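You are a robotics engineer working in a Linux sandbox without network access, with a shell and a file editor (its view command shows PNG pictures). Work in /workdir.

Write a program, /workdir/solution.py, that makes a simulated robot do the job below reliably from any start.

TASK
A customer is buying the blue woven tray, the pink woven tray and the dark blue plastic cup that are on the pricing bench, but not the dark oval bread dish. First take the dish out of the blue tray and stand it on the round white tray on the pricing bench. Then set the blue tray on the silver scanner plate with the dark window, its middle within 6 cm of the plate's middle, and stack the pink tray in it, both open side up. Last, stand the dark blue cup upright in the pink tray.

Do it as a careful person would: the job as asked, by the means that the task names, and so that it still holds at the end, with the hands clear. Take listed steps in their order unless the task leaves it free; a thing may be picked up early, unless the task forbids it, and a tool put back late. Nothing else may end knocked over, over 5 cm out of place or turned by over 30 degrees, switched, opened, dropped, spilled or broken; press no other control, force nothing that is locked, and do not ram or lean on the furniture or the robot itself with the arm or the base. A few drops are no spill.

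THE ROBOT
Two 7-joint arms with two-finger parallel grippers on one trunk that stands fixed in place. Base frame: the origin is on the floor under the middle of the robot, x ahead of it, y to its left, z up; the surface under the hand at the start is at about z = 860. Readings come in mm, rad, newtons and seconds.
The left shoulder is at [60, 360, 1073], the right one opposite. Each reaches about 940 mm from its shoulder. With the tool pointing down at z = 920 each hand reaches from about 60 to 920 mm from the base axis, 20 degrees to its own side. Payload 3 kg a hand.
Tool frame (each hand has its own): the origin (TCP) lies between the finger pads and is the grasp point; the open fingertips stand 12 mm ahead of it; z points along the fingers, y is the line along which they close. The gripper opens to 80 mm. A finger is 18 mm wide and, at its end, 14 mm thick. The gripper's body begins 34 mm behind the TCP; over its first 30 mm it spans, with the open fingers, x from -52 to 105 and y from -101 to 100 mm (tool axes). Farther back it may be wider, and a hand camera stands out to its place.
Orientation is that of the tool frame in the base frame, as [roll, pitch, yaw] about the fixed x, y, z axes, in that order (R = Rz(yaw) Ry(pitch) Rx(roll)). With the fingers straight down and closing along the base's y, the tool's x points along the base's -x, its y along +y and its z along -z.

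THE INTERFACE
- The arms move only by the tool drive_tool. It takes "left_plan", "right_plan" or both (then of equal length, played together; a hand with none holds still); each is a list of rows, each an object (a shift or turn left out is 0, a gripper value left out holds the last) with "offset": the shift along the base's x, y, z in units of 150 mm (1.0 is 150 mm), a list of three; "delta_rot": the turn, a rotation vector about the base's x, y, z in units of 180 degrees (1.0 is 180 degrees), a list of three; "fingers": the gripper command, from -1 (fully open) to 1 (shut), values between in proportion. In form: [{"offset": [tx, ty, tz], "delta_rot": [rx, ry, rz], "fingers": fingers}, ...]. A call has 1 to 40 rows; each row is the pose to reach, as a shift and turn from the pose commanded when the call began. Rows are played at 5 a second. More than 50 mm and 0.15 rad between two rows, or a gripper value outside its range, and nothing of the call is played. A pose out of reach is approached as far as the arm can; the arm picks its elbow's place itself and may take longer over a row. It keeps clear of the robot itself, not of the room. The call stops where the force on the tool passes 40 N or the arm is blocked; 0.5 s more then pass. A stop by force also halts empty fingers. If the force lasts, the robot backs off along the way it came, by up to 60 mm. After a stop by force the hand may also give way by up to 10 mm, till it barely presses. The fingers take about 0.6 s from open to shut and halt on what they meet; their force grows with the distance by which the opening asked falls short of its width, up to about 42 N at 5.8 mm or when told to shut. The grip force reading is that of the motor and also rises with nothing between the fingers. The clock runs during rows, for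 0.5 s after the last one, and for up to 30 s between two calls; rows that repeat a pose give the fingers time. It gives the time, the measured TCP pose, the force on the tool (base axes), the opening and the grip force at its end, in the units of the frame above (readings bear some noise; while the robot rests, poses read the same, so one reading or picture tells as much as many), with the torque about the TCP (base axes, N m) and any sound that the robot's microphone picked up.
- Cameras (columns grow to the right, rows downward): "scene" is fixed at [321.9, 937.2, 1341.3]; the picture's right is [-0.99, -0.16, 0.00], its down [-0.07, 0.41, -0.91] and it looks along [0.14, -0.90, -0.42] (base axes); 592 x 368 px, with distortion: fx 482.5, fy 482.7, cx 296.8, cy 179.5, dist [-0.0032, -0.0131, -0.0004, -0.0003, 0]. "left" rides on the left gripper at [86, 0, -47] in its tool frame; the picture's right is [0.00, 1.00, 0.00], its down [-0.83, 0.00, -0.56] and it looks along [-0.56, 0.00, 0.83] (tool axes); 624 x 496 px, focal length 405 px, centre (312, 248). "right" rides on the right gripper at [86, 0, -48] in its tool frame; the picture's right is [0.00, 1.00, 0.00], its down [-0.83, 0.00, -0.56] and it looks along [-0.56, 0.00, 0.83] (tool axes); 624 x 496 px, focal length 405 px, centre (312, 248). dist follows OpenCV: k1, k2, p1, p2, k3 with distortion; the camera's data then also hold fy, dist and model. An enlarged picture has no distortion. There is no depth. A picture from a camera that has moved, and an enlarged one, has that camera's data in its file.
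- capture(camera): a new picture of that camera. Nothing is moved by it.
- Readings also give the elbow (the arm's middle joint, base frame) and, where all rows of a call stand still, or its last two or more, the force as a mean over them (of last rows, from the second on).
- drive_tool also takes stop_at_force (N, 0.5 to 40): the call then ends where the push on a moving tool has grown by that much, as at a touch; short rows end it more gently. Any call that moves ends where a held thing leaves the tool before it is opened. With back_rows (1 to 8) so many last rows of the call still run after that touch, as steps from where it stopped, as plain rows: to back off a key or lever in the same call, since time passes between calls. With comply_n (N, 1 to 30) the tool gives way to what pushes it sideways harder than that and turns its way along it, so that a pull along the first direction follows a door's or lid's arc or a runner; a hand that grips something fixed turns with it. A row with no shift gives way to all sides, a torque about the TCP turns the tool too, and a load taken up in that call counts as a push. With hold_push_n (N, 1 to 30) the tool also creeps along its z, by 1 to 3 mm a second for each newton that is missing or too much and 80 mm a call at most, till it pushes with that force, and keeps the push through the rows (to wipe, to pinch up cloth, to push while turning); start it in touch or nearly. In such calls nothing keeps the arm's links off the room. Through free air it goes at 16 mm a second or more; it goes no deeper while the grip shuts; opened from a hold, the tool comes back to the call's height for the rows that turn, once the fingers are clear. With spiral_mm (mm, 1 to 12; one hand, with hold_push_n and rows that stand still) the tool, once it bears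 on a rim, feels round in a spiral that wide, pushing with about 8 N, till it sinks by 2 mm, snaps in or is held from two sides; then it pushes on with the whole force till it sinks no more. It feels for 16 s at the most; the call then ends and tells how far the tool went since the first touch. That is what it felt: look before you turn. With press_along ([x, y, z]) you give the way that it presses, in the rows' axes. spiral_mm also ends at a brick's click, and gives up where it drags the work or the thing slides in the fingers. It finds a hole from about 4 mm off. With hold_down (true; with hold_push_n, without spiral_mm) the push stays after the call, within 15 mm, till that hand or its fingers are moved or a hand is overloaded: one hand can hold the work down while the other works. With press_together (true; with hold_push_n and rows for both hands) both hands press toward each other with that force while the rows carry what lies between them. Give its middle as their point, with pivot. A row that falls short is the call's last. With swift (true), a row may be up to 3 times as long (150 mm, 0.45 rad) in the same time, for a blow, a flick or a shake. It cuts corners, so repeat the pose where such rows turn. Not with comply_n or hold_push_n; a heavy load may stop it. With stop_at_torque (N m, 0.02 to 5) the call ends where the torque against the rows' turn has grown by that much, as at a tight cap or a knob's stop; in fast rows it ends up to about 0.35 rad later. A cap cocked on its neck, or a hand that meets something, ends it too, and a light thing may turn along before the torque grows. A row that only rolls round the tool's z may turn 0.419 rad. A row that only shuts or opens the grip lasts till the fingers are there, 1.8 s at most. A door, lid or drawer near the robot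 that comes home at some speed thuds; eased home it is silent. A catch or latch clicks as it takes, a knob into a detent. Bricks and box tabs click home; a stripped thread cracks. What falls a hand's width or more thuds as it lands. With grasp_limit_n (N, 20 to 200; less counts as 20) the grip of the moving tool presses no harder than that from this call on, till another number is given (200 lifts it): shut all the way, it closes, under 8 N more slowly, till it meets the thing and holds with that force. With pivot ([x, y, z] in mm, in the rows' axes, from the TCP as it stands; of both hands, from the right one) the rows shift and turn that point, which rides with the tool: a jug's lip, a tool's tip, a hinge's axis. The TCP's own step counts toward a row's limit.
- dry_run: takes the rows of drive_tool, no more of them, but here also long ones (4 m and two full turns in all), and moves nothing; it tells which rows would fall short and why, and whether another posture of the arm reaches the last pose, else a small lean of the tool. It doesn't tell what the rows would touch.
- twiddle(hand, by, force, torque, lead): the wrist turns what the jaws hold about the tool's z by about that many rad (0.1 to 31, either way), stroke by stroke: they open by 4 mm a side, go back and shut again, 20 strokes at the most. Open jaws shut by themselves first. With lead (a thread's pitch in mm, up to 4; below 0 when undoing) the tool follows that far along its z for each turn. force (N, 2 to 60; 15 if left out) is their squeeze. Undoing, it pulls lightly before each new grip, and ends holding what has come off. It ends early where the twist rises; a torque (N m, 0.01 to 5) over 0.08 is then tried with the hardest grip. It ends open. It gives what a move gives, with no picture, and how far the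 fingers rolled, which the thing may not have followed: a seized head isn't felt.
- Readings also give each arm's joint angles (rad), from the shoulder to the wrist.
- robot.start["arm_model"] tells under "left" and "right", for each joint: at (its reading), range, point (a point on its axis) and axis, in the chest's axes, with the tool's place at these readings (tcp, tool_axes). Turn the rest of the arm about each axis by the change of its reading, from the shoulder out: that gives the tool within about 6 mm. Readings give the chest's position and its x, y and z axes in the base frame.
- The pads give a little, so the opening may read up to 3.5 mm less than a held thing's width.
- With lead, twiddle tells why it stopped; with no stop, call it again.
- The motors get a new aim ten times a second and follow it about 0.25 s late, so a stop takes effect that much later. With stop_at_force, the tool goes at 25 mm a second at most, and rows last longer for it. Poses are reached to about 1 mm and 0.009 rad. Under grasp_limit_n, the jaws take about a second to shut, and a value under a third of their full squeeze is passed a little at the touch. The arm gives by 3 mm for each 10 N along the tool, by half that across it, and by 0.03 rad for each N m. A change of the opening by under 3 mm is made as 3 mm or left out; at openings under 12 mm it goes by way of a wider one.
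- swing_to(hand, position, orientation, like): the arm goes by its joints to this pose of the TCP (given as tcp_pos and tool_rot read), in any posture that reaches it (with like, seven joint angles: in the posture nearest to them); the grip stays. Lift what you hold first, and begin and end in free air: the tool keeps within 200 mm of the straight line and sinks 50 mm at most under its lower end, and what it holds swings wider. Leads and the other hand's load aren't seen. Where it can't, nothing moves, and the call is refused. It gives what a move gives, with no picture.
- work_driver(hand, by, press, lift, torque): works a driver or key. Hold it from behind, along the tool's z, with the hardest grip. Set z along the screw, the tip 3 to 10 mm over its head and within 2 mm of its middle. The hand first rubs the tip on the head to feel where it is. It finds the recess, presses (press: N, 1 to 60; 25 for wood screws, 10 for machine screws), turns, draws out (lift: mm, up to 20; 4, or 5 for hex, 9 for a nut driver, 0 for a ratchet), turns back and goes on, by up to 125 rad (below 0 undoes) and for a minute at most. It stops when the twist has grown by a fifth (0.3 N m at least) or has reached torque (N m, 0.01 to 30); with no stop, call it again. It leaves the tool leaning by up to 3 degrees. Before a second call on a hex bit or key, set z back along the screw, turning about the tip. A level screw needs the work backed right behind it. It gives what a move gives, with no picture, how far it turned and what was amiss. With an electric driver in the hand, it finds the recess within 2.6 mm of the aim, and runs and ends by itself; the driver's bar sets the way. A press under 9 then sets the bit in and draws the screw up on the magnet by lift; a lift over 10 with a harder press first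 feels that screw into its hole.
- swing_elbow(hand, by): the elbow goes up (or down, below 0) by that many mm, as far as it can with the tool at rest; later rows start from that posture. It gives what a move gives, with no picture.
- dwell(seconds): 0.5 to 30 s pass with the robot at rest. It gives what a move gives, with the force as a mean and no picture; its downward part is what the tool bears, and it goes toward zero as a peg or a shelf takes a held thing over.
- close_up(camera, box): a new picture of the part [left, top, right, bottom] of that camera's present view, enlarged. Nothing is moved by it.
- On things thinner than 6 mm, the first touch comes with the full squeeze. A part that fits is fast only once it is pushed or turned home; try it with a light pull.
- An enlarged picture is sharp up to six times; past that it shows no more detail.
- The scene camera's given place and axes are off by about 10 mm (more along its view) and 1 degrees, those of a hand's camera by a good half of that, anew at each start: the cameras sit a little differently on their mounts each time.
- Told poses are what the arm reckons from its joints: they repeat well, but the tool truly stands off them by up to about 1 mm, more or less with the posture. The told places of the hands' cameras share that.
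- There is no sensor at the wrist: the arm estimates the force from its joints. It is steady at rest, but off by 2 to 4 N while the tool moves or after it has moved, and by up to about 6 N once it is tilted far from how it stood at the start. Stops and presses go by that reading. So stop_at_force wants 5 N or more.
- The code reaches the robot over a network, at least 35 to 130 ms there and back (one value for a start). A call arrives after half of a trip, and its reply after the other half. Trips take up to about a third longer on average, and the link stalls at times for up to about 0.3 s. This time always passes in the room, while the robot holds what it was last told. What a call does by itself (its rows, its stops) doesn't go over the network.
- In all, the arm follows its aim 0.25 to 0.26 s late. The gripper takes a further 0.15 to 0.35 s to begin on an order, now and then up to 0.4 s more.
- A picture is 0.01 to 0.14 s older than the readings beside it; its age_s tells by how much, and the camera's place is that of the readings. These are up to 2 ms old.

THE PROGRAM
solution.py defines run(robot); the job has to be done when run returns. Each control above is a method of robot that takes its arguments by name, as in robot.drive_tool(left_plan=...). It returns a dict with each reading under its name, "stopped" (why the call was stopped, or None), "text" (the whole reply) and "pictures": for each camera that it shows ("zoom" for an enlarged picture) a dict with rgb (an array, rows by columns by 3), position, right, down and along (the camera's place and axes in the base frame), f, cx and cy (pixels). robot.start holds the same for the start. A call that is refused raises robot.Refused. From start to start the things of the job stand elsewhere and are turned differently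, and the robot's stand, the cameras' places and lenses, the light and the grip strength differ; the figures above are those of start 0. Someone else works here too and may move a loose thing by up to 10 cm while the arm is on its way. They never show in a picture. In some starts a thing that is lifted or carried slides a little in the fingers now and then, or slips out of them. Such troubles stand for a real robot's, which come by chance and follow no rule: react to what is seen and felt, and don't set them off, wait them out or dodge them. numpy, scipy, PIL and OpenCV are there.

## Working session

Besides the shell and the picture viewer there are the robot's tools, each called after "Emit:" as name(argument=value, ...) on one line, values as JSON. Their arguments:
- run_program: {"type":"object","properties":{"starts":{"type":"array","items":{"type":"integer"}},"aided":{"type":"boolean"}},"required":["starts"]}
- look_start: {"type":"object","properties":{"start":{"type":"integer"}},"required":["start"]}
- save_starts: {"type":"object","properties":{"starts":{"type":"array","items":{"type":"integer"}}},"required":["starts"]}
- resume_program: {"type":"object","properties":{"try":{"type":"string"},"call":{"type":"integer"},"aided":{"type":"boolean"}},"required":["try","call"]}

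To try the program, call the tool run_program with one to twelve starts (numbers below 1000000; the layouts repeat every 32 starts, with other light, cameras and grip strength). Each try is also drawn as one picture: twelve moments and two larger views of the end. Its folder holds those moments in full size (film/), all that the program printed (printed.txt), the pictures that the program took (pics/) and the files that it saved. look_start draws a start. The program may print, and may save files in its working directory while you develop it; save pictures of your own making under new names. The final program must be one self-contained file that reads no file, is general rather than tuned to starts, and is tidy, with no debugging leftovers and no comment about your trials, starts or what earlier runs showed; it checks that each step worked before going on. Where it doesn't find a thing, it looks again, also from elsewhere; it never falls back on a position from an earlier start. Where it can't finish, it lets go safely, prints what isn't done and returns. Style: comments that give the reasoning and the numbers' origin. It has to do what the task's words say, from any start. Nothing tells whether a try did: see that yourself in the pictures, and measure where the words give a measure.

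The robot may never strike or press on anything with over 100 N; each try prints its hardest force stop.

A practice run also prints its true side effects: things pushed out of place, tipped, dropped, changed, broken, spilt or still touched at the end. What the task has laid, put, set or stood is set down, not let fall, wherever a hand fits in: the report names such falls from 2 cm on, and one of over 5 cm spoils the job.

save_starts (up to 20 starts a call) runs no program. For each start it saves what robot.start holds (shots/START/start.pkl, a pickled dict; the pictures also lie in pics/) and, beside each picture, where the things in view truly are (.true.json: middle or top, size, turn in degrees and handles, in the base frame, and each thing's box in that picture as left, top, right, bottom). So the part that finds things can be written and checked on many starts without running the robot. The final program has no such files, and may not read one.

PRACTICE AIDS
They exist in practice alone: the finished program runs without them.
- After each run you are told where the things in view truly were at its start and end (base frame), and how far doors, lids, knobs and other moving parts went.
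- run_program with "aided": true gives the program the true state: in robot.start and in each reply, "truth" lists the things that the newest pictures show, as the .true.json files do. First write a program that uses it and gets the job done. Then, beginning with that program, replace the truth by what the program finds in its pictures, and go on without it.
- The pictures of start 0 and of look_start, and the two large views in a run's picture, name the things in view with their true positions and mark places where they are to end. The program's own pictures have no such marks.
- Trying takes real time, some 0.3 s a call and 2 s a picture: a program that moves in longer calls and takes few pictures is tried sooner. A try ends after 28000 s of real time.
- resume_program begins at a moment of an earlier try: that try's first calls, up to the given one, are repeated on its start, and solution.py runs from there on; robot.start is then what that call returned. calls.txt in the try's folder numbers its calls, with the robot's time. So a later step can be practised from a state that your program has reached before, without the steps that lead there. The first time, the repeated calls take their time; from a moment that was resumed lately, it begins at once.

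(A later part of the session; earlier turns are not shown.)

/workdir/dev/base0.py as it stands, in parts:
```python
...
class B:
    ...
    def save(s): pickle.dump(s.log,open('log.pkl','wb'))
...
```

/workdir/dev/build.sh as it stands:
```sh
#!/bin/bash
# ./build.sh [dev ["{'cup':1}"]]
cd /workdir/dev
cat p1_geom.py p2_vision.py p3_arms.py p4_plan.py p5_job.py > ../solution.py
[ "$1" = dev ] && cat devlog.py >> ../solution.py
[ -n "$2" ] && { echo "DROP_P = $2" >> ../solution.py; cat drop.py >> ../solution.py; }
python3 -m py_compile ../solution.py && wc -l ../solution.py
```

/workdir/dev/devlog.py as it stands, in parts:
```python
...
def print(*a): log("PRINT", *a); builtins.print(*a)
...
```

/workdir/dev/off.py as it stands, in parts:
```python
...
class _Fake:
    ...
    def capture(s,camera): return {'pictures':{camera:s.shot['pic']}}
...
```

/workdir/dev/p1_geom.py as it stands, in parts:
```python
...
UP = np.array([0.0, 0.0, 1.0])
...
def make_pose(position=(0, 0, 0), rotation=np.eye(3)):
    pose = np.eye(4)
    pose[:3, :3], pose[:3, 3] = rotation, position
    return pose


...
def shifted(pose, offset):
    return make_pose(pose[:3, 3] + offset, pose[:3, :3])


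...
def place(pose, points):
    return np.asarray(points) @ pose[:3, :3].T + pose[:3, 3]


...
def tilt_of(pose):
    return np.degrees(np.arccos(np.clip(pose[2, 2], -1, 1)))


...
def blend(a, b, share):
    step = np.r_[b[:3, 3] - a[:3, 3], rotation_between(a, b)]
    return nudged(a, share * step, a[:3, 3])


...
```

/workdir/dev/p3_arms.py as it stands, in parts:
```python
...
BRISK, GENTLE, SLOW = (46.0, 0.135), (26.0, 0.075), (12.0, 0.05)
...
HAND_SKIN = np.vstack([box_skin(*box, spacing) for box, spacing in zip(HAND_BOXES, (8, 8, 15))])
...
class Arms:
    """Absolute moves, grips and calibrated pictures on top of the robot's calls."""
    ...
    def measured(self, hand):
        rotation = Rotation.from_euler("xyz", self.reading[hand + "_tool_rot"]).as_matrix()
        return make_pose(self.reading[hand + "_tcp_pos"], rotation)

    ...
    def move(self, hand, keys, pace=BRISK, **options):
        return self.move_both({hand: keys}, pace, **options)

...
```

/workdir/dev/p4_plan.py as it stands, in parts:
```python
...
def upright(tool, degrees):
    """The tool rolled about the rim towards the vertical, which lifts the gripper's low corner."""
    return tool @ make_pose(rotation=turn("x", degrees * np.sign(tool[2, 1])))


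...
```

View /tmp/m312.png

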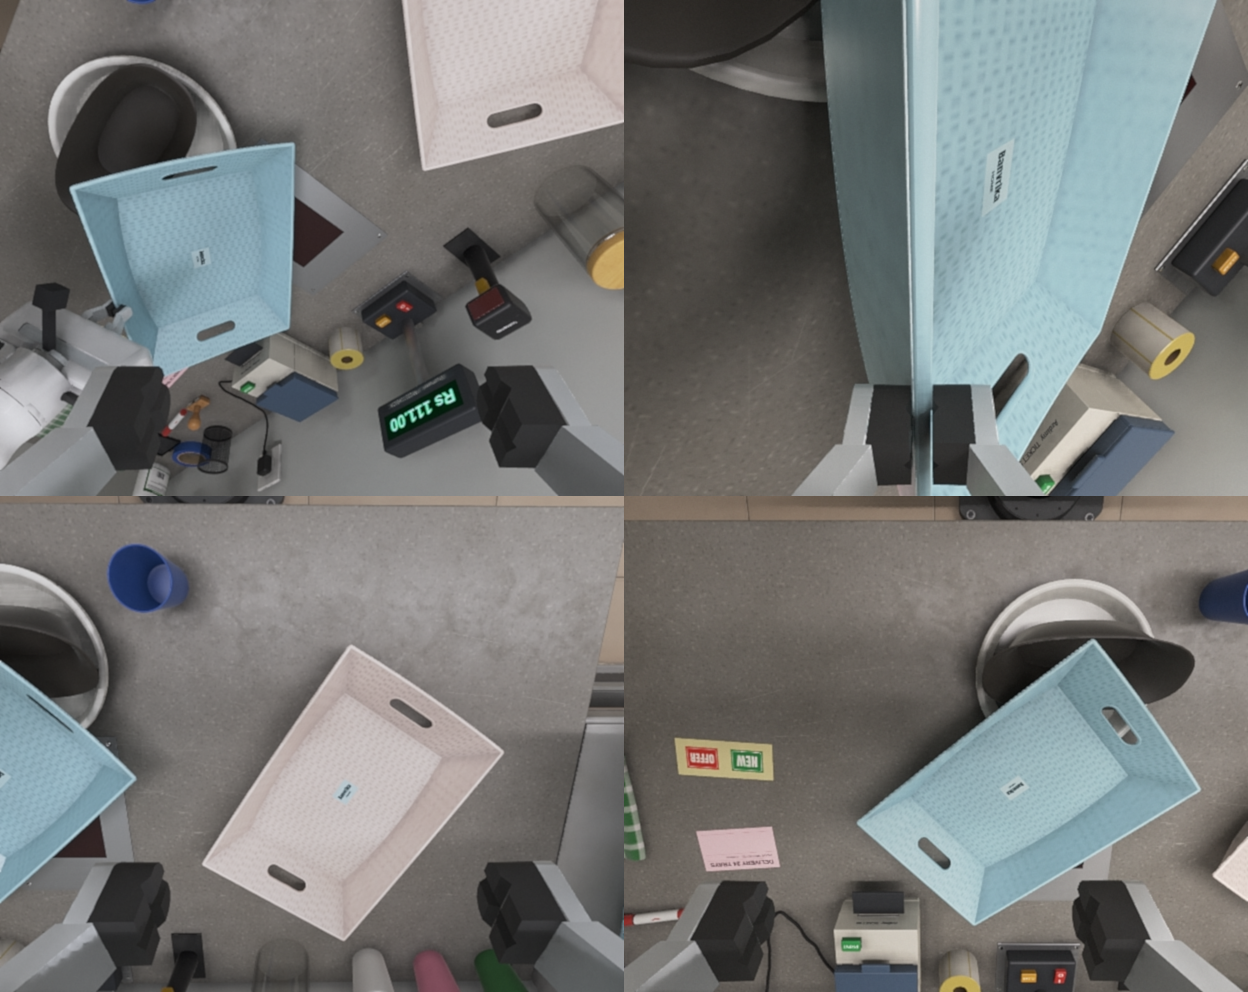

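```bash
cd /workdir/dev; cp ../solution.py final_v1.py; mkdir -p bak2; cp p?_*.py bak2/; cat devlog.py; cat scan.py; cat drop.py; grep -v capture ../runs/030_start315/calls.txt | awk 'NF>4' | head; cat ../runs/030_start315/printed.txt; ./build.sh dev
```

```text
# ======== dev logging
import builtins, pickle, traceback, time as _time
np.set_printoptions(precision=1, suppress=True, linewidth=200)
def log(*a): builtins.print(*a, file=open("out.txt", "a"))
def print(*a): log("PRINT", *a); builtins.print(*a)
def P(T): return "(%.1f %.1f %.1f y%.1f t%.1f)" % (*T[:3, 3], yaw_of(T), tilt_of(T))
SHOTS = []; TRUTH = {}; SPY = []
def _truth(x):
    for t in x.get("truth") or []:
        n = {"bread dish": "dish", "round tray": "round", "plastic cup": "cup", "woven tray": "tray"}.get(t["name"])
        if not n or t["centre"][1] > 720: continue
        v = (*t["centre"], t["foot_top_z"][0], t["yaw"] + (90 if n == "tray" else 0), t["tilt"])
        TRUTH.setdefault(n, {})[v] = None
class Spy:
    def __init__(s, r): s.r = r; s.start = r.start; s.Refused = r.Refused; s.n = 0; s.last = r.start; SPY.append(s)
    def __getattr__(s, k):
        f = getattr(s.r, k)
        def g(**kw):
            s.n += 1
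            try: x = f(**kw)
            except Exception as e:
                log("  REFUSED", k, e); raise
            if k == "dry_run":
                if "short" in x["text"]: log("  #%d dry" % s.n, x["text"][:170])
            elif k == "capture":
                _truth(x); SHOTS.append(dict(n=s.n, cam=kw["camera"], pic=x["pictures"][kw["camera"]], truth=x.get("truth"), read={a: b for a, b in s.last.items() if a not in ("pictures", "text", "truth")}))
            else:
                s.last = x
                if k in ("swing_to", "swing_elbow"): log("  #%d swing" % s.n, kw["hand"], x[kw["hand"] + "_joint angles"], x["stopped"])
                for h in HANDS:
                    if h + "_plan" in kw and (x[h + "_tcp_pos"][2] < 1130 or x["stopped"] or "short" in x["text"]):
                        log("  #%d t%.1f %s n%d" % (s.n, x["time_s"], h[0], len(kw[h + "_plan"])), x[h + "_tcp_pos"], "F", x[h + "_contact_force"], "op", x[h + "_opening"], x[h + "_gripper_force"], (x["stopped"] or "")[:110], *[l[:150] for l in x["text"].split("\n") if "sound" in l or "heard" in l or "short" in l])
            return x
        return g
def _wrap(cls, name, after):
    f = getattr(cls, name)
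    def g(self, *a, **k):
        pre = dict(poses=dict(self.poses), plate=self.plate) if cls is Scene else None
        r = f(self, *a, **k); after(self, r, a, k, pre); return r
    setattr(cls, name, g)
_LAST = {}
def _refined(self, r, a, k, pre): _LAST[tuple(r.pose[:3, 3].round(4))] = r
def _updated(self, r, a, k, pre):
    SHOTS.append(dict(update=[v.told for v in a[0]], held=k.get("held"), before=pre["poses"], after=dict(self.poses), plate=self.plate, mount=dict(JOB[0].arms.mount), n=SPY[0].n))
    def one(n):
        if n not in self.poses: return n + " LOST"
        if n in r: return n + " DOUBT"
        if pre["poses"].get(n) is self.poses[n]: return ""
        f = _LAST.get(tuple(self.poses[n][:3, 3].round(4))) or Fit(None, -1, -1, 0); c = place(self.poses[n], UP * SHAPES[n].height / 2)
        s = "%s %.0f,%.0f,%.0f y%.0f t%.0f [%.2f %.2f]" % (n, *c[:2], self.poses[n][2, 3], yaw_of(self.poses[n]), tilt_of(self.poses[n]), f.shown, f.support)
        return s
    log(" see#%d" % SPY[0].n, " | ".join(filter(None, map(one, SHAPES))))
    if TRUTH: log("    true", " | ".join("%s %.0f,%.0f,%.0f y%.0f t%.0f" % (n, v[0], v[1], v[3], v[4], v[5]) for n in TRUTH for v in TRUTH[n] if (n, v) not in _LAST)); _LAST.update({(n, v): 1 for n in TRUTH for v in TRUTH[n]}); TRUTH.clear()
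def _gripped(self, r, a, k, pre):
    if r is None: log(" GRIP LOST"); r = np.linalg.inv(self.poses[a[0].name]) @ a[1]
    d = np.linalg.inv(a[0].held) @ r; T = self.poses[a[0].name]
    SHOTS.append(dict(grip=[v.told for v in a[2]], name=a[0].name, held=a[0].held, tool=a[1], before=pre["poses"], found=r, plate=self.plate, mount=dict(JOB[0].arms.mount), n=SPY[0].n))
    log(" grip", a[0].name, "d", d[:3, 3], np.degrees(Rotation.from_matrix(d[:3, :3]).as_rotvec()), "centre", place(T, UP * SHAPES[a[0].name].height / 2), "y%.1f t%.1f" % (yaw_of(T), tilt_of(T)), "sup %.2f" % fit_outline(self.sights(a[0].name, a[2]), SHAPES[a[0].name], T, IN_GRIP * 1e-3).support)
_wrap(Scene, "fit", _refined); _wrap(Scene, "update", _updated); _wrap(Scene, "follow_grip", _gripped)
JOB = []
_wrap(Job, "__init__", lambda s, r, a, k, p: JOB.append(s))
_wrap(Job, "calibrate_cameras", lambda s, r, a, k, p: log("plate", P(r), {h: (m[:3], np.degrees(m[3:]) * 10) for h, m in s.arms.mount.items()}))
_wrap(Job, "choose", lambda s, r, a, k, p: log("PLAN", r[0].name, r[0].hand, "c%.1f" % r[0].cost, "pick", P(r[0].pick), "goal", P(r[0].goal), "put", P(r[0].put), "ASIDE" * r[1].aside))
_wrap(Job, "bring", lambda s, r, a, k, p: log(" final goal", P(r.goal), "put", P(r.put)))
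_run = run
def run(robot):
    t = _time.process_time()
    try: _run(Spy(robot))
    except Exception:
        log(traceback.format_exc()); builtins.print("CRASH")
    finally:
        log("cpu", _time.process_time() - t); pickle.dump(SHOTS, open("shots.pkl", "wb"))
# anomalies in logs: python3 scan.py PREFIX...
import sys,glob,re,ast,math
for d in sorted(sum((glob.glob('/workdir/runs/%s*'%a) for a in sys.argv[1:]),[])):
    name='';out=[];fm={}
    for l in open(d+'/out.txt'):
        if l.startswith('PLAN'): name=l.split()[1]+('*' if 'ASIDE' in l else '')
        m=re.match(r'\s+#(\d+) t\S+ (\w) n\d+ (\[.*?\]) F (\[.*?\]) op (\S+) (\S+)(.*)',l)
        if m:
            F=math.hypot(*ast.literal_eval(m[4])); fm[name]=max(fm.get(name,0),F)
            if m[7].strip(): out.append('#%s %s %s'%(m[1],name,m[7].strip()[:110]))
        elif 'swing' in l or 'REFUSED' in l or 'Traceback' in l or 'LOST' in l: out.append(l.strip()[:120])
        m=re.match(r' grip (\w+) d \[(.*?)\] \[(.*?)\]',l)
        if m:
            a=[float(x) for x in m[2].split()]; b=[float(x) for x in m[3].split()]
            if math.hypot(*a)>5 or math.hypot(*b)>4: out.append('grip %s %s %s'%(m[1],a,b))
    print(d.split('/')[-1],' '.join('%s %.0f'%kv for kv in fm.items() if kv[0]))
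    for o in out: print('    ',o)


# ======== dev: forced drops
import random
_rnd = random.Random(_time.time())
DROPS = {n: _rnd.uniform(.45, .99) if n == "cup" else _rnd.random() ** 1.5 for n in STEPS if _rnd.random() < DROP_P.get(n, 0)}
_carry = Job.carry
def _dropping(self, plan, route):
    if plan.name in DROPS and len(route) > 8:
        k = int(DROPS.pop(plan.name) * len(route)) + 1
        if plan.name == "cup":
            zs = np.array([p[2, 3] for p in route]); k = np.flatnonzero(zs > zs.max() - 8)[-1] + 1 - _rnd.choice((1, 2, 2, 3, 3, 4))
        if not _carry(self, plan, route[:k]): return False
        print("FORCED DROP", plan.name, k, len(route), P(self.arms.aim[plan.hand] @ np.linalg.inv(plan.held)))
        self.arms.set_fingers(plan.hand, 30); self.arms.play({plan.hand: [self.arms.aim[plan.hand]] * 3}); self.arms.set_fingers(plan.hand, 0)
        route = route[k - 1:]
    return _carry(self, plan, route)
Job.carry = _dropping
All done.
1560 ../solution.py
```

Emit:
run_program(starts=[312,315], aided=true)

```text
start 312: the program ran to its end; ended at 221 s after 162 calls; force stops 0; side effects: none; picture: runs/031_start312/film.png
truly, at the start (base frame, mm): bread dish middle [600.0, -410.0, 898.0], turned 0.0 degrees; round tray middle [506.0, -112.0, 876.0], turned 10.0 degrees; woven tray middle [600.0, -410.0, 891.0], turned -90.0 degrees; scanner plate top [760.0, -100.0, 862.0], turned -90.0 degrees; woven tray middle [717.0, 355.0, 891.0], turned 57.0 degrees; plastic cup middle [401.0, 103.0, 910.0], turned 98.0 degrees; new tray top [717.0, 355.0, 864.0], turned 57.0 degrees; promotion sticker middle [642.0, -595.0, 861.0], turned -94.0 degrees; backing card middle [640.0, -630.0, 860.0], turned -94.0 degrees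; promotion sticker middle [638.0, -665.0, 861.0], turned -94.0 degrees
truly, at the end (base frame, mm): bread dish middle [484.0, -110.0, 897.0], turned 90.0 degrees; round tray middle [506.0, -112.0, 876.0], turned 10.0 degrees; woven tray middle [806.0, -99.0, 893.0], turned -173.0 degrees; scanner plate top [760.0, -100.0, 862.0], turned -90.0 degrees; woven tray middle [805.0, -99.0, 899.0], turned 7.0 degrees; plastic cup middle [804.0, -99.0, 922.0], turned 115.0 degrees; new tray top [805.0, -99.0, 872.0], turned 7.0 degrees
truly, parts that move: barcode scanner trigger turns from 0 (shut) to 12 (open) degrees: -0 at the start, -0 to -0 on the way, -0 at the end; price checker switch turns from -12 (shut) to 12 (open) degrees: 12 at the start, 12 to 12 on the way, 12 at the end; print key slides from 0 (shut) to 3 (open) mm: -0 at the start, -0 to -0 on the way, -0 at the end; printer lid turns from 0 (shut) to 95 (open) degrees: -0 at the start, -0 to -0 on the way, -0 at the end; clear key slides from 0 (shut) to 3 (open) mm: -0 at the start, -0 to -0 on the way, -0 at the end; cleaning cabinet drawer slides from 0 (shut) to 655 (open) mm: 0 at the start, 0 to 0 on the way, 0 at the end; top label chest drawer slides from 0 (shut) to 655 (open) mm: 0 at the start, 0 to 0 on the way, 0 at the end; second label chest drawer slides from 0 (shut) to 655 (open) mm: 0 at the start, 0 to 0 on the way, 0 at the end
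Setback: the dark blue cup slipped out of the fingers.
All done.

start 315: the program ran to its end; ended at 214 s after 149 calls; force stops 1, the hardest at 59 N; side effects: none; picture: runs/031_start315/film.png
truly, at the start (base frame, mm): bread dish middle [550.0, -460.0, 898.0], turned 0.0 degrees; round tray middle [435.0, -138.0, 876.0], turned -77.0 degrees; woven tray middle [550.0, -460.0, 891.0], turned -90.0 degrees; scanner plate top [710.0, -150.0, 862.0], turned -90.0 degrees; woven tray middle [670.0, 285.0, 891.0], turned 162.0 degrees; plastic cup middle [295.0, 319.0, 910.0], turned 20.0 degrees; new tray top [670.0, 285.0, 864.0], turned 162.0 degrees; print key middle [863.0, -478.0, 949.0], slid to -0.0 (shut 0.0, open 3.0)
truly, at the end (base frame, mm): bread dish middle [413.0, -137.0, 897.0], turned 90.0 degrees; round tray middle [435.0, -138.0, 876.0], turned -77.0 degrees; woven tray middle [756.0, -165.0, 894.0], turned -172.0 degrees; scanner plate top [710.0, -150.0, 862.0], turned -90.0 degrees; woven tray middle [756.0, -165.0, 898.0], turned -172.0 degrees; plastic cup middle [753.0, -160.0, 921.0], turned 28.0 degrees; new tray top [756.0, -165.0, 871.0], turned -172.0 degrees
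truly, parts that move: print key slides from 0 (shut) to 3 (open) mm: -0 at the start, -0 to -0 on the way, -0 at the end; barcode scanner trigger turns from 0 (shut) to 12 (open) degrees: -0 at the start, -0 to -0 on the way, -0 at the end; price checker switch turns from -12 (shut) to 12 (open) degrees: 12 at the start, 12 to 12 on the way, 12 at the end; clear key slides from 0 (shut) to 3 (open) mm: -0 at the start, -0 to -0 on the way, -0 at the end; printer lid turns from 0 (shut) to 95 (open) degrees: -0 at the start, -0 to -0 on the way, -0 at the end; top label chest drawer slides from 0 (shut) to 655 (open) mm: 0 at the start, 0 to 0 on the way, 0 at the end; second label chest drawer slides from 0 (shut) to 655 (open) mm: 0 at the start, 0 to 0 on the way, 0 at the end
All done.
```

```bash
cd /workdir/dev; python3 scan.py 031; grep -n "" ../runs/031_start315/out.txt | sed -n '/PLAN blue/,/PLAN cup/p' | cut -c1-260
```

```text
031_start312 dish 8 blue 4 pink 3 cup 4
     #128 cup stopped in row 5 (right hand): the held thing left the tool; the commanded pose is now the measured one
031_start315 dish 7 blue 3 pink 5 cup 5
     #72 swing right [-0.401, -0.063, 0.702, 2.398, -0.063, 0.321, 1.765] None
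     #76 swing right [-0.422, -0.016, 0.731, 2.353, -0.211, 0.346, 1.934] None
     #78 blue stopped in row 10 (right hand): the force on the tool passed its limit at 59 N (the readings are from after th
     #98 swing left [1.37, -0.145, -1.351, 2.698, -0.087, 0.044, -1.81] None
     #100 swing left [0.567, -0.271, -0.419, 2.621, -0.18, 0.304, -1.541] None
38:PLAN blue right c3.7 pick (550.5 -587.5 908.5 y-179.9 t154.0) goal (740.5 -165.0 862.0 y-83.0 t0.0) put (613.4 -180.6 908.5 y97.0 t159.0) 
39:  #51 t73.5 r n10 [550.4, -618.1, 1119.8] F [-1.2, 0.9, 0.2] op 79.6 0.0 
40:  #52 t76.2 r n6 [550.6, -618.0, 970.7] F [-1.2, -0.1, 0.0] op 43.6 0.1 
41: see#54 round 435,-138,860 y-0 t0 [0.72 1.00] | blue 551,-460,860 y0 t0 [0.56 0.95] | pink 669,286,860 y72 t0 [0.35 1.00] | dish 413,-138,863 y90 t0 [1.00 0.91]
42:    true 
43:  #55 t78.7 r n3 [551.0, -603.8, 941.2] F [-0.2, -1.0, 0.6] op 43.6 0.2 
44: see#57 round 435,-138,860 y-0 t0 [0.72 1.00] | blue 551,-460,860 y-0 t0 [0.53 0.92] | pink 669,286,860 y72 t0 [0.35 1.00] | dish 413,-138,863 y90 t0 [1.00 0.91]
45:    true 
46:  #58 t81.5 r n3 [550.4, -587.9, 908.6] F [-0.7, -0.4, 0.5] op 43.6 0.1 
47:  #59 t83.1 r n3 [550.5, -587.8, 908.6] F [-0.4, -0.7, 0.4] op 1.8 40.7 
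48:  #60 t84.5 r n4 [550.3, -588.2, 938.8] F [-1.0, -0.1, -2.9] op 1.8 41.7 
49: grip blue d [-0.2  0.2  0.1] [-1.1  0.1 -0.1] centre [ 550.3 -461.   917.5] y-0.0 t1.5 sup 0.97
50: see#62 round 435,-138,860 y-0 t0 [0.72 1.00] | pink 669,286,860 y72 t0 [0.35 1.00] | dish 413,-138,863 y90 t0 [1.00 0.91]
51:    true tray 550,-461,883 y0 t2
52:  #63 t88.2 r n7 [539.6, -556.0, 1022.8] F [-0.1, -0.8, -1.4] op 1.8 41.2 
53:  #64 t89.9 r n5 [526.6, -510.6, 1049.8] F [-0.1, -1.4, -1.4] op 1.8 40.6 
54:  #65 t91.5 r n5 [517.1, -463.5, 1049.4] F [-0.3, -0.9, -1.8] op 1.8 40.8 
55:  #66 t93.2 r n5 [514.1, -416.3, 1044.5] F [-0.6, -0.8, -0.7] op 1.8 41.3 
56:  #67 t94.8 r n5 [517.9, -369.6, 1045.1] F [-0.5, -1.7, -1.2] op 1.8 41.6 
57:  #68 t96.4 r n5 [529.6, -323.5, 1044.9] F [0.5, -0.9, -2.2] op 1.8 40.6 
58:  #69 t98.1 r n5 [548.6, -278.4, 1044.3] F [0.4, -0.7, -1.3] op 1.8 41.7 
59:  #70 t99.7 r n5 [574.5, -235.2, 1041.8] F [-0.2, -0.8, -0.9] op 1.8 40.7 
60:  #71 t101.3 r n5 [605.5, -192.3, 1036.2] F [-1.2, -0.9, -1.3] op 1.8 40.4 
61:  #72 swing right [-0.401, -0.063, 0.702, 2.398, -0.063, 0.321, 1.765] None
62:  #73 t103.3 r n2 [613.7, -181.8, 1034.8] F [0.0, -0.8, -0.9] op 1.8 41.1 
63: grip blue d [-0.2  0.6  0.3] [-0.4  0.   0. ] centre [ 739.6 -165.4 1015.5] y-82.7 t0.6 sup 0.98
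64: see#75 round 435,-138,860 y-0 t0 [0.72 1.00] | pink 669,286,860 y72 t0 [0.35 1.00] | dish 413,-138,863 y90 t0 [1.00 0.94]
65:    true tray 740,-165,984 y-83 t0
66:  #76 swing right [-0.422, -0.016, 0.731, 2.353, -0.211, 0.346, 1.934] None
67:  #77 t107.4 r n4 [614.3, -180.8, 985.5] F [-0.2, -0.3, -0.1] op 1.8 40.6 
68: final goal (740.5 -165.0 862.0 y-83.0 t0.0) put (614.4 -180.9 908.5 y97.2 t159.0)
69:  #78 t111.5 r n10 [615.9, -181.3, 911.8] F [0.5, -1.8, 2.7] op 2.2 41.0 stopped in row 10 (right hand): the force on the tool passed its limit at 59 N (the readings are from after th
70:  #79 t113.2 r n3 [615.1, -181.0, 911.4] F [1.0, -0.5, 1.2] op 43.6 0.0 
71:  #80 t114.6 r n4 [582.7, -185.2, 973.0] F [-0.1, -0.5, 0.3] op 43.6 0.1 
72:  #81 t116.3 r n5 [582.8, -184.4, 1119.7] F [-0.7, -0.2, 0.1] op 43.6 0.1 
73: see#84 round 436,-138,860 y-0 t0 [0.72 1.00] | blue 741,-165,862 y-83 t0 [0.78 1.00] | pink 671,286,860 y72 t0 [1.00 1.00] | dish 414,-136,863 y90 t0 [1.00 0.79] | cup 295,319,860 y0 t0 [0.86 0.91]
74:    true tray 742,-165,862 y-83 t0
75:PLAN pink left c2.0 pick (548.8 324.6 908.5 y72.2 t154.0) goal (741.4 -164.8 867.0 y97.3 t0.0) put (614.5 -181.1 942.5 y97.3 t160.0) 
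76:  #86 t124.5 l n16 [519.1, 334.2, 1119.9] F [1.5, -0.6, 0.0] op 79.9 0.0 
77:  #87 t126.9 l n6 [519.3, 334.5, 971.3] F [2.0, -1.4, 0.2] op 43.9 0.0 
78: see#89 round 435,-138,860 y-0 t0 [0.80 0.94] | blue 740,-165,862 y-83 t0 [1.00 1.00] | pink 669,284,860 y72 t0 [0.68 1.00] | dish 413,-137,863 y90 t0 [1.00 0.72]
79:    true 
80:  #90 t129.7 l n3 [531.9, 328.8, 941.5] F [0.3, -0.9, 0.2] op 43.9 0.1 
81: see#92 round 435,-138,860 y-0 t0 [0.81 0.94] | blue 740,-165,862 y-83 t0 [1.00 0.99] | pink 669,284,860 y72 t0 [0.67 1.00] | dish 413,-137,863 y90 t0 [1.00 0.72]
82:    true 
83:  #93 t132.6 l n3 [547.3, 323.6, 908.7] F [1.4, -1.2, 0.2] op 43.9 0.1 
84:  #94 t134.6 l n3 [547.5, 323.1, 908.8] F [1.9, -0.4, -0.5] op 1.8 40.8 
85:  #95 t136.1 l n4 [547.1, 323.1, 938.5] F [0.2, 0.2, -2.9] op 1.8 41.2 
86: grip pink d [-0.2  0.1 -0. ] [-0.9  0.1  0. ] centre [668.3 283.9 917.2] y72.0 t1.5 sup 1.00
87: see#97 round 435,-138,860 y-0 t0 [0.80 0.94] | blue 740,-165,862 y-83 t0 [1.00 1.00] | dish 413,-137,863 y90 t0 [1.00 0.73]
88:    true tray 668,285,883 y252 t1 | tray 669,285,883 y252 t1
89:  #98 swing left [1.37, -0.145, -1.351, 2.698, -0.087, 0.044, -1.81] None
90:  #99 t139.8 l n7 [551.4, 270.9, 1035.8] F [1.6, -1.0, -3.1] op 1.8 40.7 
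91:  #100 swing left [0.567, -0.271, -0.419, 2.621, -0.18, 0.304, -1.541] None
92:  #101 t143.0 l n5 [559.8, 201.7, 1045.1] F [1.2, -0.3, -3.2] op 1.8 40.6 
93:  #102 t144.6 l n5 [568.1, 132.2, 1044.7] F [1.1, 0.1, -3.3] op 1.8 41.6 
94:  #103 t146.2 l n5 [578.4, 62.8, 1045.1] F [1.7, -0.8, -1.6] op 1.8 41.1 
95:  #104 t147.9 l n5 [587.2, -6.9, 1045.5] F [1.5, -0.4, -2.8] op 1.8 41.1 
96:  #105 t149.6 l n5 [597.7, -76.9, 1044.7] F [0.4, 0.6, -2.8] op 1.8 40.7 
97:  #106 t151.4 l n5 [608.5, -146.3, 1045.0] F [1.8, -2.6, -3.8] op 1.8 40.6 
98:  #107 t152.7 l n3 [613.1, -181.1, 1044.3] F [1.4, -1.9, -2.1] op 1.8 40.6 
99: grip pink d [-0.9  0.4  0.3] [-0.  -0.3  0. ] centre [ 739.3 -163.7 1026.6] y97.3 t0.2 sup 0.99
100: see#109 round 435,-138,860 y-0 t0 [0.55 0.93] | blue 741,-165,862 y-83 t0 [0.39 1.00] | dish 413,-139,863 y90 t0 [0.66 0.65]
101:    true tray 740,-164,995 y-83 t0
102:  #110 t155.0 l n5 [615.2, -181.4, 985.9] F [2.1, -1.0, -2.7] op 1.8 41.1 
103: final goal (741.4 -164.6 867.0 y97.3 t0.0) put (615.2 -182.0 942.5 y97.2 t160.0)
104:  #111 t157.7 l n7 [615.4, -181.7, 943.3] F [1.4, -0.5, 0.2] op 1.8 41.4 
105:  #112 t159.3 l n3 [615.8, -181.5, 942.1] F [0.9, -0.1, -0.4] op 44.3 0.0 
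106:  #113 t160.9 l n4 [583.8, -185.6, 1005.2] F [1.1, -0.3, 0.4] op 44.3 0.1 
107:  #114 t162.3 l n4 [583.7, -185.2, 1119.9] F [1.2, -0.5, -0.5] op 44.3 0.0 
108: see#117 round 435,-138,860 y-0 t0 [0.72 1.00] | blue 754,-164,862 y98 t0 [-1.00 -1.00] | pink 754,-164,867 y98 t0 [0.78 1.00] | dish 414,-136,863 y90 t0 [1.00 0.80] | cup 295,319,860 y0 t0 [0.89 0.93]
109:    true tray 756,-165,862 y-82 t0 | tray 756,-165,866 y-82 t0
110:PLAN cup right c2.3 pick (289.5 286.0 934.0 y-10.0 t174.5) goal (754.3 -164.3 871.0 y7.9 t0.0) put (753.1 -197.6 943.0 y-2.1 t174.5) 
```

Emit:
resume_program(try="runs/030_start312", call=67, aided=true)

```text
start 312: the program ran to its end; ended at 105 s after 12 calls; force stops 0; side effects: none; picture: runs/032_start312/film.png
truly, at the start (base frame, mm): bread dish middle [600.0, -410.0, 898.0], turned 0.0 degrees; round tray middle [506.0, -112.0, 876.0], turned 10.0 degrees; woven tray middle [600.0, -410.0, 891.0], turned -90.0 degrees; scanner plate top [760.0, -100.0, 862.0], turned -90.0 degrees; woven tray middle [717.0, 355.0, 891.0], turned 57.0 degrees; plastic cup middle [401.0, 103.0, 910.0], turned 98.0 degrees; new tray top [717.0, 355.0, 864.0], turned 57.0 degrees; promotion sticker middle [642.0, -595.0, 861.0], turned -94.0 degrees; backing card middle [640.0, -630.0, 860.0], turned -94.0 degrees; promotion sticker middle [638.0, -665.0, 861.0], turned -94.0 degrees
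truly, at the end (base frame, mm): bread dish middle [479.0, -108.0, 897.0], turned 90.0 degrees; round tray middle [504.0, -112.0, 876.0], turned 10.0 degrees; woven tray middle [675.0, -189.0, 929.0], turned -148.0 degrees; scanner plate top [760.0, -100.0, 862.0], turned -90.0 degrees; woven tray middle [717.0, 355.0, 891.0], turned 57.0 degrees; plastic cup middle [401.0, 103.0, 910.0], turned 98.0 degrees; new tray top [717.0, 355.0, 864.0], turned 57.0 degrees
truly, parts that move: barcode scanner trigger turns from 0 (shut) to 12 (open) degrees: -0 at the start, -0 to -0 on the way, -0 at the end; price checker switch turns from -12 (shut) to 12 (open) degrees: 12 at the start, 12 to 12 on the way, 12 at the end; print key slides from 0 (shut) to 3 (open) mm: -0 at the start, -0 to -0 on the way, -0 at the end; printer lid turns from 0 (shut) to 95 (open) degrees: -0 at the start, -0 to -0 on the way, -0 at the end; clear key slides from 0 (shut) to 3 (open) mm: -0 at the start, -0 to -0 on the way, -0 at the end
Stopped: the scanner plate is not to be seen.
Not done: stand the bread dish on the round white tray.
Not done: set the blue tray on the scanner plate.
Not done: stack the pink tray in the blue one.
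Not done: stand the cup in the pink tray.
```

```bash
cd /workdir; cat > solution.py <<'E'
import pickle
def run(robot):
    out=[]
    S=robot.start
    print({k:v for k,v in S.items() if k.startswith(('left_','right_'))})
    for cam in ('scene','left','right'):
        r=robot.capture(camera=cam)
        out.append(r)
    seen=set()
    for r in out:
        for t in r.get('truth') or []:
            if t['name'] in('woven tray','bread dish','round tray'):
                s=str((t['name'],t['centre'],t['foot_top_z'],t['yaw'],t['tilt']))
                if s not in seen: print(s); seen.add(s)
    p=out[0]['pictures']['scene']
    import numpy as np
    d=np.array(S['right_tcp_pos'])-np.array(p['position'])
    u=p['cx']+p['f']*d@p['right']/(d@p['along']); v=p['cy']+p['f']*d@p['down']/(d@p['along'])
    robot.close_up(camera='scene',box=[int(max(u-90,0)),int(max(v-70,0)),int(u+90),int(v+50)])
    pickle.dump((S,out),open('probe.pkl','wb'))
E
```

```text
(no output)
```

Emit:
resume_program(try="runs/030_start312", call=67, aided=true)

```text
start 312: the program ran to its end; ended at 93 s after 4 calls; force stops 0; side effects: single tray is still touched; picture: runs/033_start312/film.png
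truly, at the start (base frame, mm): bread dish middle [600.0, -410.0, 898.0], turned 0.0 degrees; round tray middle [506.0, -112.0, 876.0], turned 10.0 degrees; woven tray middle [600.0, -410.0, 891.0], turned -90.0 degrees; scanner plate top [760.0, -100.0, 862.0], turned -90.0 degrees; woven tray middle [717.0, 355.0, 891.0], turned 57.0 degrees; plastic cup middle [401.0, 103.0, 910.0], turned 98.0 degrees; new tray top [717.0, 355.0, 864.0], turned 57.0 degrees; promotion sticker middle [642.0, -595.0, 861.0], turned -94.0 degrees; backing card middle [640.0, -630.0, 860.0], turned -94.0 degrees; promotion sticker middle [638.0, -665.0, 861.0], turned -94.0 degrees
truly, at the end (base frame, mm): bread dish middle [482.0, -111.0, 897.0], turned 90.0 degrees; round tray middle [504.0, -112.0, 876.0], turned 10.0 degrees; woven tray middle [664.0, -194.0, 947.0], turned -141.0 degrees; scanner plate top [760.0, -100.0, 862.0], turned -90.0 degrees; woven tray middle [717.0, 355.0, 891.0], turned 57.0 degrees; plastic cup middle [401.0, 103.0, 910.0], turned 98.0 degrees; new tray top [717.0, 355.0, 864.0], turned 57.0 degrees; print key middle [913.0, -428.0, 949.0], slid to -0.0 (shut 0.0, open 3.0); ticket printer middle [965.0, -390.0, 902.0], turned -90.0 degrees
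truly, parts that move: print key slides from 0 (shut) to 3 (open) mm: -0 at the start, -0 to -0 on the way, -0 at the end
{'left_tcp_pos': [560.1, 163.9, 1380.3], 'left_tool_rot': [3.12, 0.079, 2.285], 'left_contact_force': [0.5, -0.1, -0.5], 'left_torque': [-0.16, 0.13, -0.1], 'left_opening': 80.0, 'left_gripper_force': 0.0, 'left_joint angles': [0.447, 0.026, -0.084, 1.243, 0.021, 1.792, -0.487], 'left_elbow': [144.1, 326.9, 1386.9], 'right_tcp_pos': [582.7, -267.8, 1037.9], 'right_tool_rot': [2.68, -0.005, 2.239], 'right_contact_force': [0.7, 0.8, -1.5], 'right_torque': [-0.09, 0.15, 0.08], 'right_opening': 5.1, 'right_gripper_force': 40.3, 'right_joint angles': [0.019, -0.147, 0.14, 2.454, 0.538, 0.487, 0.632], 'right_elbow': [94.0, -348.1, 1398.0]}
('bread dish', [482.0, -111.0, 897.0], [863.0, 931.0], 90.0, 0)
('round tray', [504.0, -112.0, 876.0], [860.0, 892.0], 10.0, 0)
('woven tray', [664.0, -194.0, 947.0], [849.0, 1045.0], -141.0, 27)
('woven tray', [717.0, 355.0, 891.0], [860.0, 923.0], 57.0, 0)
```

Emit:
resume_program(try="runs/031_start315", call=78, aided=true)

```text
start 315: the program ran to its end; ended at 112 s after 4 calls; force stops 1, the hardest at 59 N; side effects: single tray is still touched; picture: runs/034_start315/film.png
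truly, at the start (base frame, mm): bread dish middle [550.0, -460.0, 898.0], turned 0.0 degrees; round tray middle [435.0, -138.0, 876.0], turned -77.0 degrees; woven tray middle [550.0, -460.0, 891.0], turned -90.0 degrees; scanner plate top [710.0, -150.0, 862.0], turned -90.0 degrees; woven tray middle [670.0, 285.0, 891.0], turned 162.0 degrees; plastic cup middle [295.0, 319.0, 910.0], turned 20.0 degrees; new tray top [670.0, 285.0, 864.0], turned 162.0 degrees; print key middle [863.0, -478.0, 949.0], slid to -0.0 (shut 0.0, open 3.0)
truly, at the end (base frame, mm): bread dish middle [413.0, -137.0, 897.0], turned 90.0 degrees; round tray middle [435.0, -138.0, 876.0], turned -77.0 degrees; woven tray middle [742.0, -165.0, 894.0], turned -173.0 degrees; scanner plate top [710.0, -150.0, 862.0], turned -90.0 degrees; woven tray middle [670.0, 285.0, 891.0], turned 162.0 degrees; plastic cup middle [295.0, 319.0, 910.0], turned 20.0 degrees; new tray top [670.0, 285.0, 864.0], turned 162.0 degrees; clear key middle [975.0, -185.0, 900.0], slid to -0.0 (shut 0.0, open 3.0); price checker switch middle [975.0, -130.0, 900.0], turned to 12.0 degrees (shut -12.0, open 12.0); print key middle [863.0, -478.0, 949.0], slid to -0.0 (shut 0.0, open 3.0); ticket printer middle [915.0, -440.0, 902.0], turned -90.0 degrees; label roll middle [990.0, -305.0, 890.0], turned -90.0 degrees; barcode scanner trigger middle [956.0, 25.0, 985.0], turned to -0.0 degrees (shut 0.0, open 12.0); barcode scanner middle [990.0, 25.0, 956.0], turned -90.0 degrees; label roll middle [954.0, -440.0, 910.0], turned -90.0 degrees; printer lid middle [966.0, -440.0, 958.0], turned to -0.0 degrees (shut 0.0, open 95.0)
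truly, parts that move: print key slides from 0 (shut) to 3 (open) mm: -0 at the start, -0 to -0 on the way, -0 at the end; barcode scanner trigger turns from 0 (shut) to 12 (open) degrees: -0 at the start, -0 to -0 on the way, -0 at the end; price checker switch turns from -12 (shut) to 12 (open) degrees: 12 at the start, 12 to 12 on the way, 12 at the end; clear key slides from 0 (shut) to 3 (open) mm: -0 at the start, -0 to -0 on the way, -0 at the end; printer lid turns from 0 (shut) to 95 (open) degrees: -0 at the start, -0 to -0 on the way, -0 at the end; cleaning cabinet drawer slides from 0 (shut) to 655 (open) mm: 0 at the start, 0 to 0 on the way, 0 at the end
{'left_tcp_pos': [553.4, 95.9, 1375.9], 'left_tool_rot': [-3.108, 0.036, 2.246], 'left_contact_force': [0.8, -0.3, 0.0], 'left_torque': [0.22, 0.0, -0.09], 'left_opening': 79.9, 'left_gripper_force': 0.0, 'left_joint angles': [0.527, 0.175, -0.068, 1.04, 0.061, 1.906, -0.415], 'left_elbow': [180.0, 296.0, 1369.9], 'right_tcp_pos': [615.8, -181.2, 912.0], 'right_tool_rot': [2.724, 0.002, 1.694], 'right_contact_force': [0.5, -1.8, 2.7], 'right_torque': [0.16, -0.51, 0.13], 'right_opening': 2.2, 'right_gripper_force': 41.0, 'right_joint angles': [0.55, 0.257, -0.248, 2.367, -0.164, 0.119, 1.929], 'right_elbow': [205.0, -295.0, 1358.0]}
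('bread dish', [413.0, -137.0, 897.0], [863.0, 931.0], 90.0, 0)
('round tray', [435.0, -138.0, 876.0], [860.0, 892.0], -77.0, 0)
('woven tray', [742.0, -165.0, 894.0], [862.0, 926.0], -173.0, 0)
('woven tray', [670.0, 285.0, 891.0], [860.0, 923.0], 162.0, 0)
```

```bash
cd /workdir; cp dev/final_v1.py solution.py; ls runs/033*/pics runs/034*/pics | grep png; python3 -c "
from PIL import Image
import glob
fs=[sorted(glob.glob('runs/033*/pics/*zoom*.png'))[-1],sorted(glob.glob('runs/034*/pics/*zoom*.png'))[-1],sorted(glob.glob('runs/034*/pics/*left.png'))[-1],sorted(glob.glob('runs/034*/pics/*right.png'))[-1]]
im=Image.new('RGB',(1248,992))
for i,f in enumerate(fs):
    a=Image.open(f); a.thumbnail((624,496)); im.paste(a,((i%2)*624,(i//2)*496))
im.save('/tmp/m.png')"
```

```text
085_scene.png
086_left.png
087_right.png
088_zoom.png
097_scene.png
098_left.png
099_right.png
100_zoom.png
```

View /tmp/m.png

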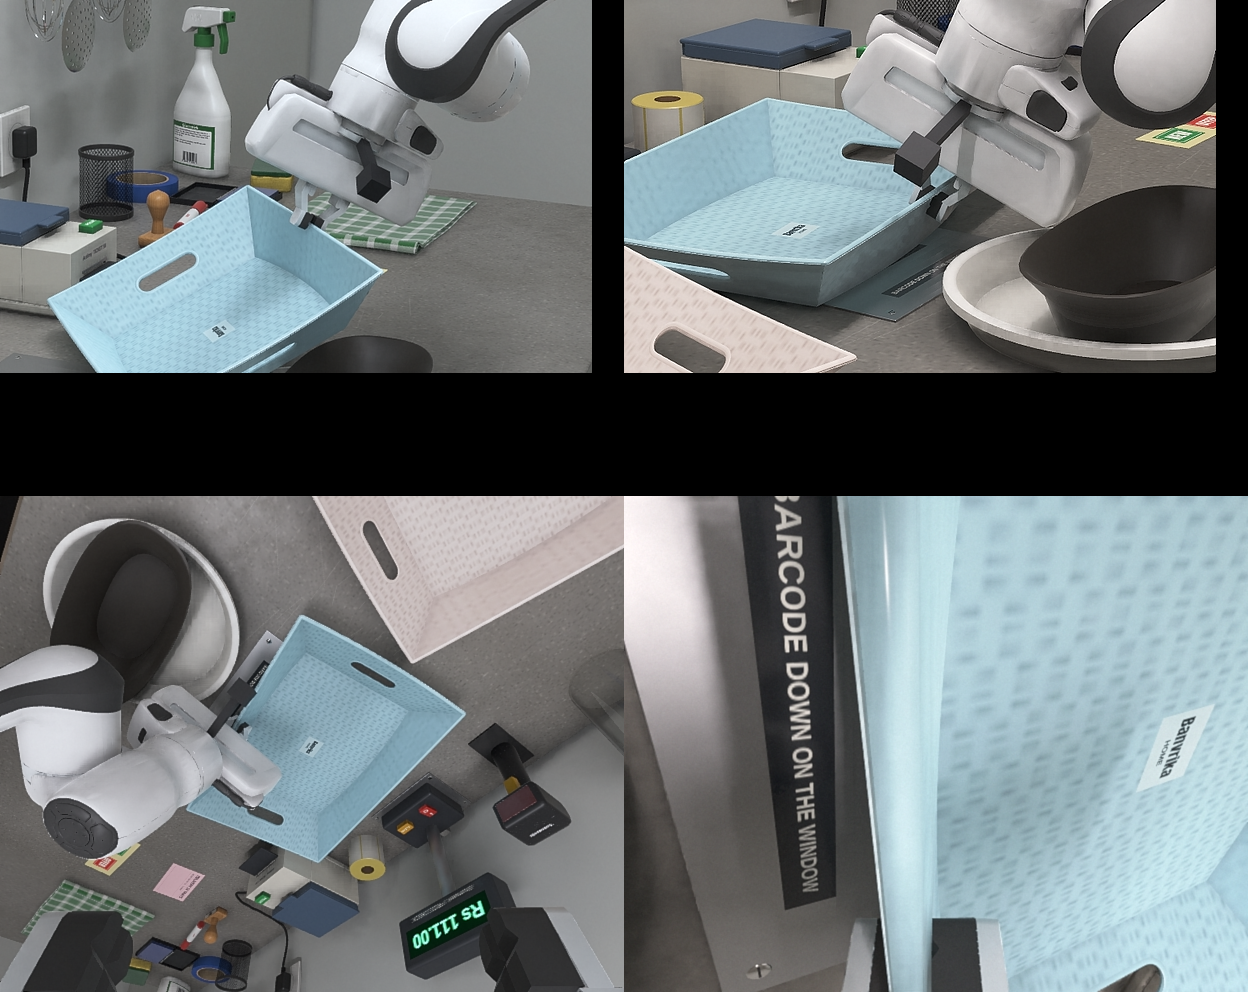

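```bash
cd /workdir/runs; echo "force stops:"; grep -H "passed its limit" */out.txt | cut -c1-170 | tail -30; echo; echo "lip events:"; grep -H -E "hangs from its lip|not where the fingers|(tray|dish) slipped" */printed.txt | cut -c1-120 | awk -F: '{print $1, $3}' | tail -70; for s in 27 123 219; do ls -d *_start$s; done
```

```text
force stops:
014_start23/out.txt:  #81 t128.2 l n22 [570.2, 61.6, 1050.8] F [-2.9, 2.2, 2.8] op 4.9 42.1 stopped in row 13 (left hand): the force on the tool passed its limit at 46 N 
017_start27/out.txt:  #76 t100.9 r n11 [616.1, -179.2, 912.3] F [6.0, 1.1, 1.1] op 2.8 41.5 stopped in row 11 (right hand): the force on the tool passed its limit at 40 N
017_start29/out.txt:  #96 t139.8 r n10 [564.8, -180.1, 912.9] F [-1.3, -2.1, 1.2] op 3.3 26.9 stopped in row 10 (right hand): the force on the tool passed its limit at 46
025_start121/out.txt:  #185 t264.4 l n5 [538.7, 376.2, 944.2] F [1.4, -2.2, 5.8] op 11.2 1.1 stopped in row 2 (left hand): the force on the tool passed its limit at 48 N 
025_start123/out.txt:  #78 t104.5 r n10 [614.9, -180.0, 915.3] F [2.4, 0.5, -1.2] op 1.8 26.7 stopped in row 10 (right hand): the force on the tool passed its limit at 40
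031_start315/out.txt:  #78 t111.5 r n10 [615.9, -181.3, 911.8] F [0.5, -1.8, 2.7] op 2.2 41.0 stopped in row 10 (right hand): the force on the tool passed its limit at 59

lip events:
011_start5/printed.txt  the pink tray slipped out of the fingers.
014_start14/printed.txt  the dark blue cup is not where the fingers should hold it.
014_start14/printed.txt  the dark blue cup is not where the fingers should hold it.
014_start14/printed.txt  the dark blue cup is not where the fingers should hold it.
014_start14/printed.txt  the dark blue cup is not where the fingers should hold it.
014_start14/printed.txt  the dark blue cup is not where the fingers should hold it.
014_start14/printed.txt  the dark blue cup is not where the fingers should hold it.
014_start14/printed.txt  the dark blue cup is not where the fingers should hold it.
014_start14/printed.txt  the dark blue cup is not where the fingers should hold it.
014_start14/printed.txt  the dark blue cup is not where the fingers should hold it.
014_start14/printed.txt  the dark blue cup is not where the fingers should hold it.
014_start14/printed.txt  the dark blue cup is not where the fingers should hold it.
014_start14/printed.txt  the dark blue cup is not where the fingers should hold it.
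014_start14/printed.txt  the dark blue cup is not where the fingers should hold it.
014_start14/printed.txt  the dark blue cup is not where the fingers should hold it.
014_start24/printed.txt  the blue tray slipped out of the fingers.
017_start29/printed.txt  the blue tray slipped out of the fingers.
018_start100/printed.txt  the blue tray slipped out of the fingers.
018_start100/printed.txt  the pink tray slipped out of the fingers.
018_start101/printed.txt  the blue tray slipped out of the fingers.
018_start101/printed.txt  the pink tray slipped out of the fingers.
018_start102/printed.txt  the blue tray slipped out of the fingers.
018_start103/printed.txt  the blue tray slipped out of the fingers.
018_start104/printed.txt  the pink tray slipped out of the fingers.
018_start105/printed.txt  the blue tray slipped out of the fingers.
018_start107/printed.txt  the bread dish slipped out of the fingers.
018_start107/printed.txt  the blue tray slipped out of the fingers.
018_start107/printed.txt  the pink tray slipped out of the fingers.
019_start102/printed.txt  the pink tray slipped out of the fingers.
019_start103/printed.txt  the bread dish slipped out of the fingers.
019_start103/printed.txt  the bread dish is not where the fingers should hold it.
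019_start103/printed.txt  the pink tray slipped out of the fingers.
019_start104/printed.txt  the bread dish slipped out of the fingers.
019_start104/printed.txt  the pink tray slipped out of the fingers.
019_start106/printed.txt  the blue tray slipped out of the fingers.
019_start108/printed.txt  the bread dish slipped out of the fingers.
019_start108/printed.txt  the blue tray slipped out of the fingers.
019_start108/printed.txt  the pink tray slipped out of the fingers.
019_start109/printed.txt  the blue tray slipped out of the fingers.
019_start110/printed.txt  the bread dish slipped out of the fingers.
019_start110/printed.txt  the blue tray slipped out of the fingers.
019_start110/printed.txt  the pink tray slipped out of the fingers.
019_start111/printed.txt  the blue tray slipped out of the fingers.
019_start111/printed.txt  the pink tray slipped out of the fingers.
024_start218/printed.txt  the pink tray slipped out of the fingers.
025_start124/printed.txt  the blue tray has slid down and hangs from its lip.
029_start310/printed.txt  the pink tray slipped out of the fingers.
030_start312/printed.txt  the blue tray is not where the fingers should hold it.
017_start27
025_start123
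026_start123
024_start219
```

```bash
cd /workdir; cat dev/p1_geom.py dev/p2_vision.py dev/p3_arms.py dev/p4_plan.py dev/p5_job.py > solution.py; cat >> solution.py <<'E'

def run(robot):
    np.set_printoptions(precision=1, suppress=True, linewidth=200)
    arms=Arms(robot); arms.shut['right']=True
    cur=arms.aim['right']
    level=make_pose((614.4,-180.9,910.5),cur[:3,:3]); put=shifted(upright(level,5),-2*UP)
    low=shifted(level,8.5*UP)
    for T in [shifted(low,30*UP),low]+[blend(low,put,s) for s in (.2,.4,.6,.8,1)]:
        ok=arms.move('right',[T],SLOW,stop_at_force=25)
        r=arms.reading
        corner=place(arms.measured('right'),HAND_SKIN); c=corner[corner[:,2].argmin()]
        print(r['right_tcp_pos'],round(tilt_of(arms.measured('right')),1),r['right_contact_force'],r['right_torque'],r['right_opening'],c,r['right_joint angles'][:3],r['stopped'])
        if not ok: break
E
grep -B8 -A3 "passed its limit" runs/017_start29/out.txt | cut -c1-220; grep -A3 "final goal" runs/024_start219/out.txt | cut -c1-200 | sed -n 5,9p
```

```text
  #90 t129.9 r n5 [489.0, -156.7, 1040.8] F [-2.7, -2.1, -0.9] op 1.9 27.3 
  #91 t131.6 r n5 [529.5, -170.3, 1059.7] F [-0.6, -1.6, -1.9] op 1.9 27.6 
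  #92 t133.1 r n4 [564.0, -181.0, 1039.3] F [-0.1, -2.8, -1.0] op 1.9 27.1 
 grip blue d [-1.4  0.8  2.6] [ 0.5 -0.6  0.1] centre [ 690.  -166.9 1022. ] y96.8 t1.0 sup 0.90
 see#94 round 383,-128,860 y0 t0 [0.68 1.00] | pink 501,251,860 y89 t0 [0.32 1.00] | dish 363,-131,863 y90 t0 [1.00 0.86]
    true tray 690,-167,987 y97 t1 | tray 691,-167,987 y97 t1
  #95 t136.0 r n5 [563.9, -178.9, 983.3] F [0.1, -3.4, -0.1] op 1.9 27.2 
 final goal (690.3 -164.7 862.0 y97.1 t0.0) put (564.2 -179.6 906.5 y-82.4 t164.0)
  #96 t139.8 r n10 [564.8, -180.1, 912.9] F [-1.3, -2.1, 1.2] op 3.3 26.9 stopped in row 10 (right hand): the force on the tool passed its limit at 46 N (the readings are from after th
  #97 t141.7 r n3 [564.9, -179.7, 911.2] F [-0.8, -1.6, 0.5] op 43.7 0.2 
  #98 t143.3 r n4 [531.9, -184.0, 973.2] F [-0.6, -0.4, 1.2] op 43.7 0.0 
  #99 t144.9 r n5 [532.1, -184.4, 1119.1] F [-1.5, -1.6, 0.7] op 43.7 0.1 
--
 final goal (740.1 -165.3 862.0 y-82.9 t0.0) put (614.3 -180.6 908.5 y97.3 t164.0)
  #76 t103.6 r n10 [615.6, -180.1, 912.4] F [-0.5, -2.3, 7.6] op 4.5 22.0 
  #77 t106.1 r n3 [615.4, -180.6, 913.2] F [0.6, -0.7, -1.8] op 44.2 0.1 
  #78 t107.5 r n4 [582.4, -185.9, 970.3] F [0.1, -0.9, -1.3] op 44.2 0.0 
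```

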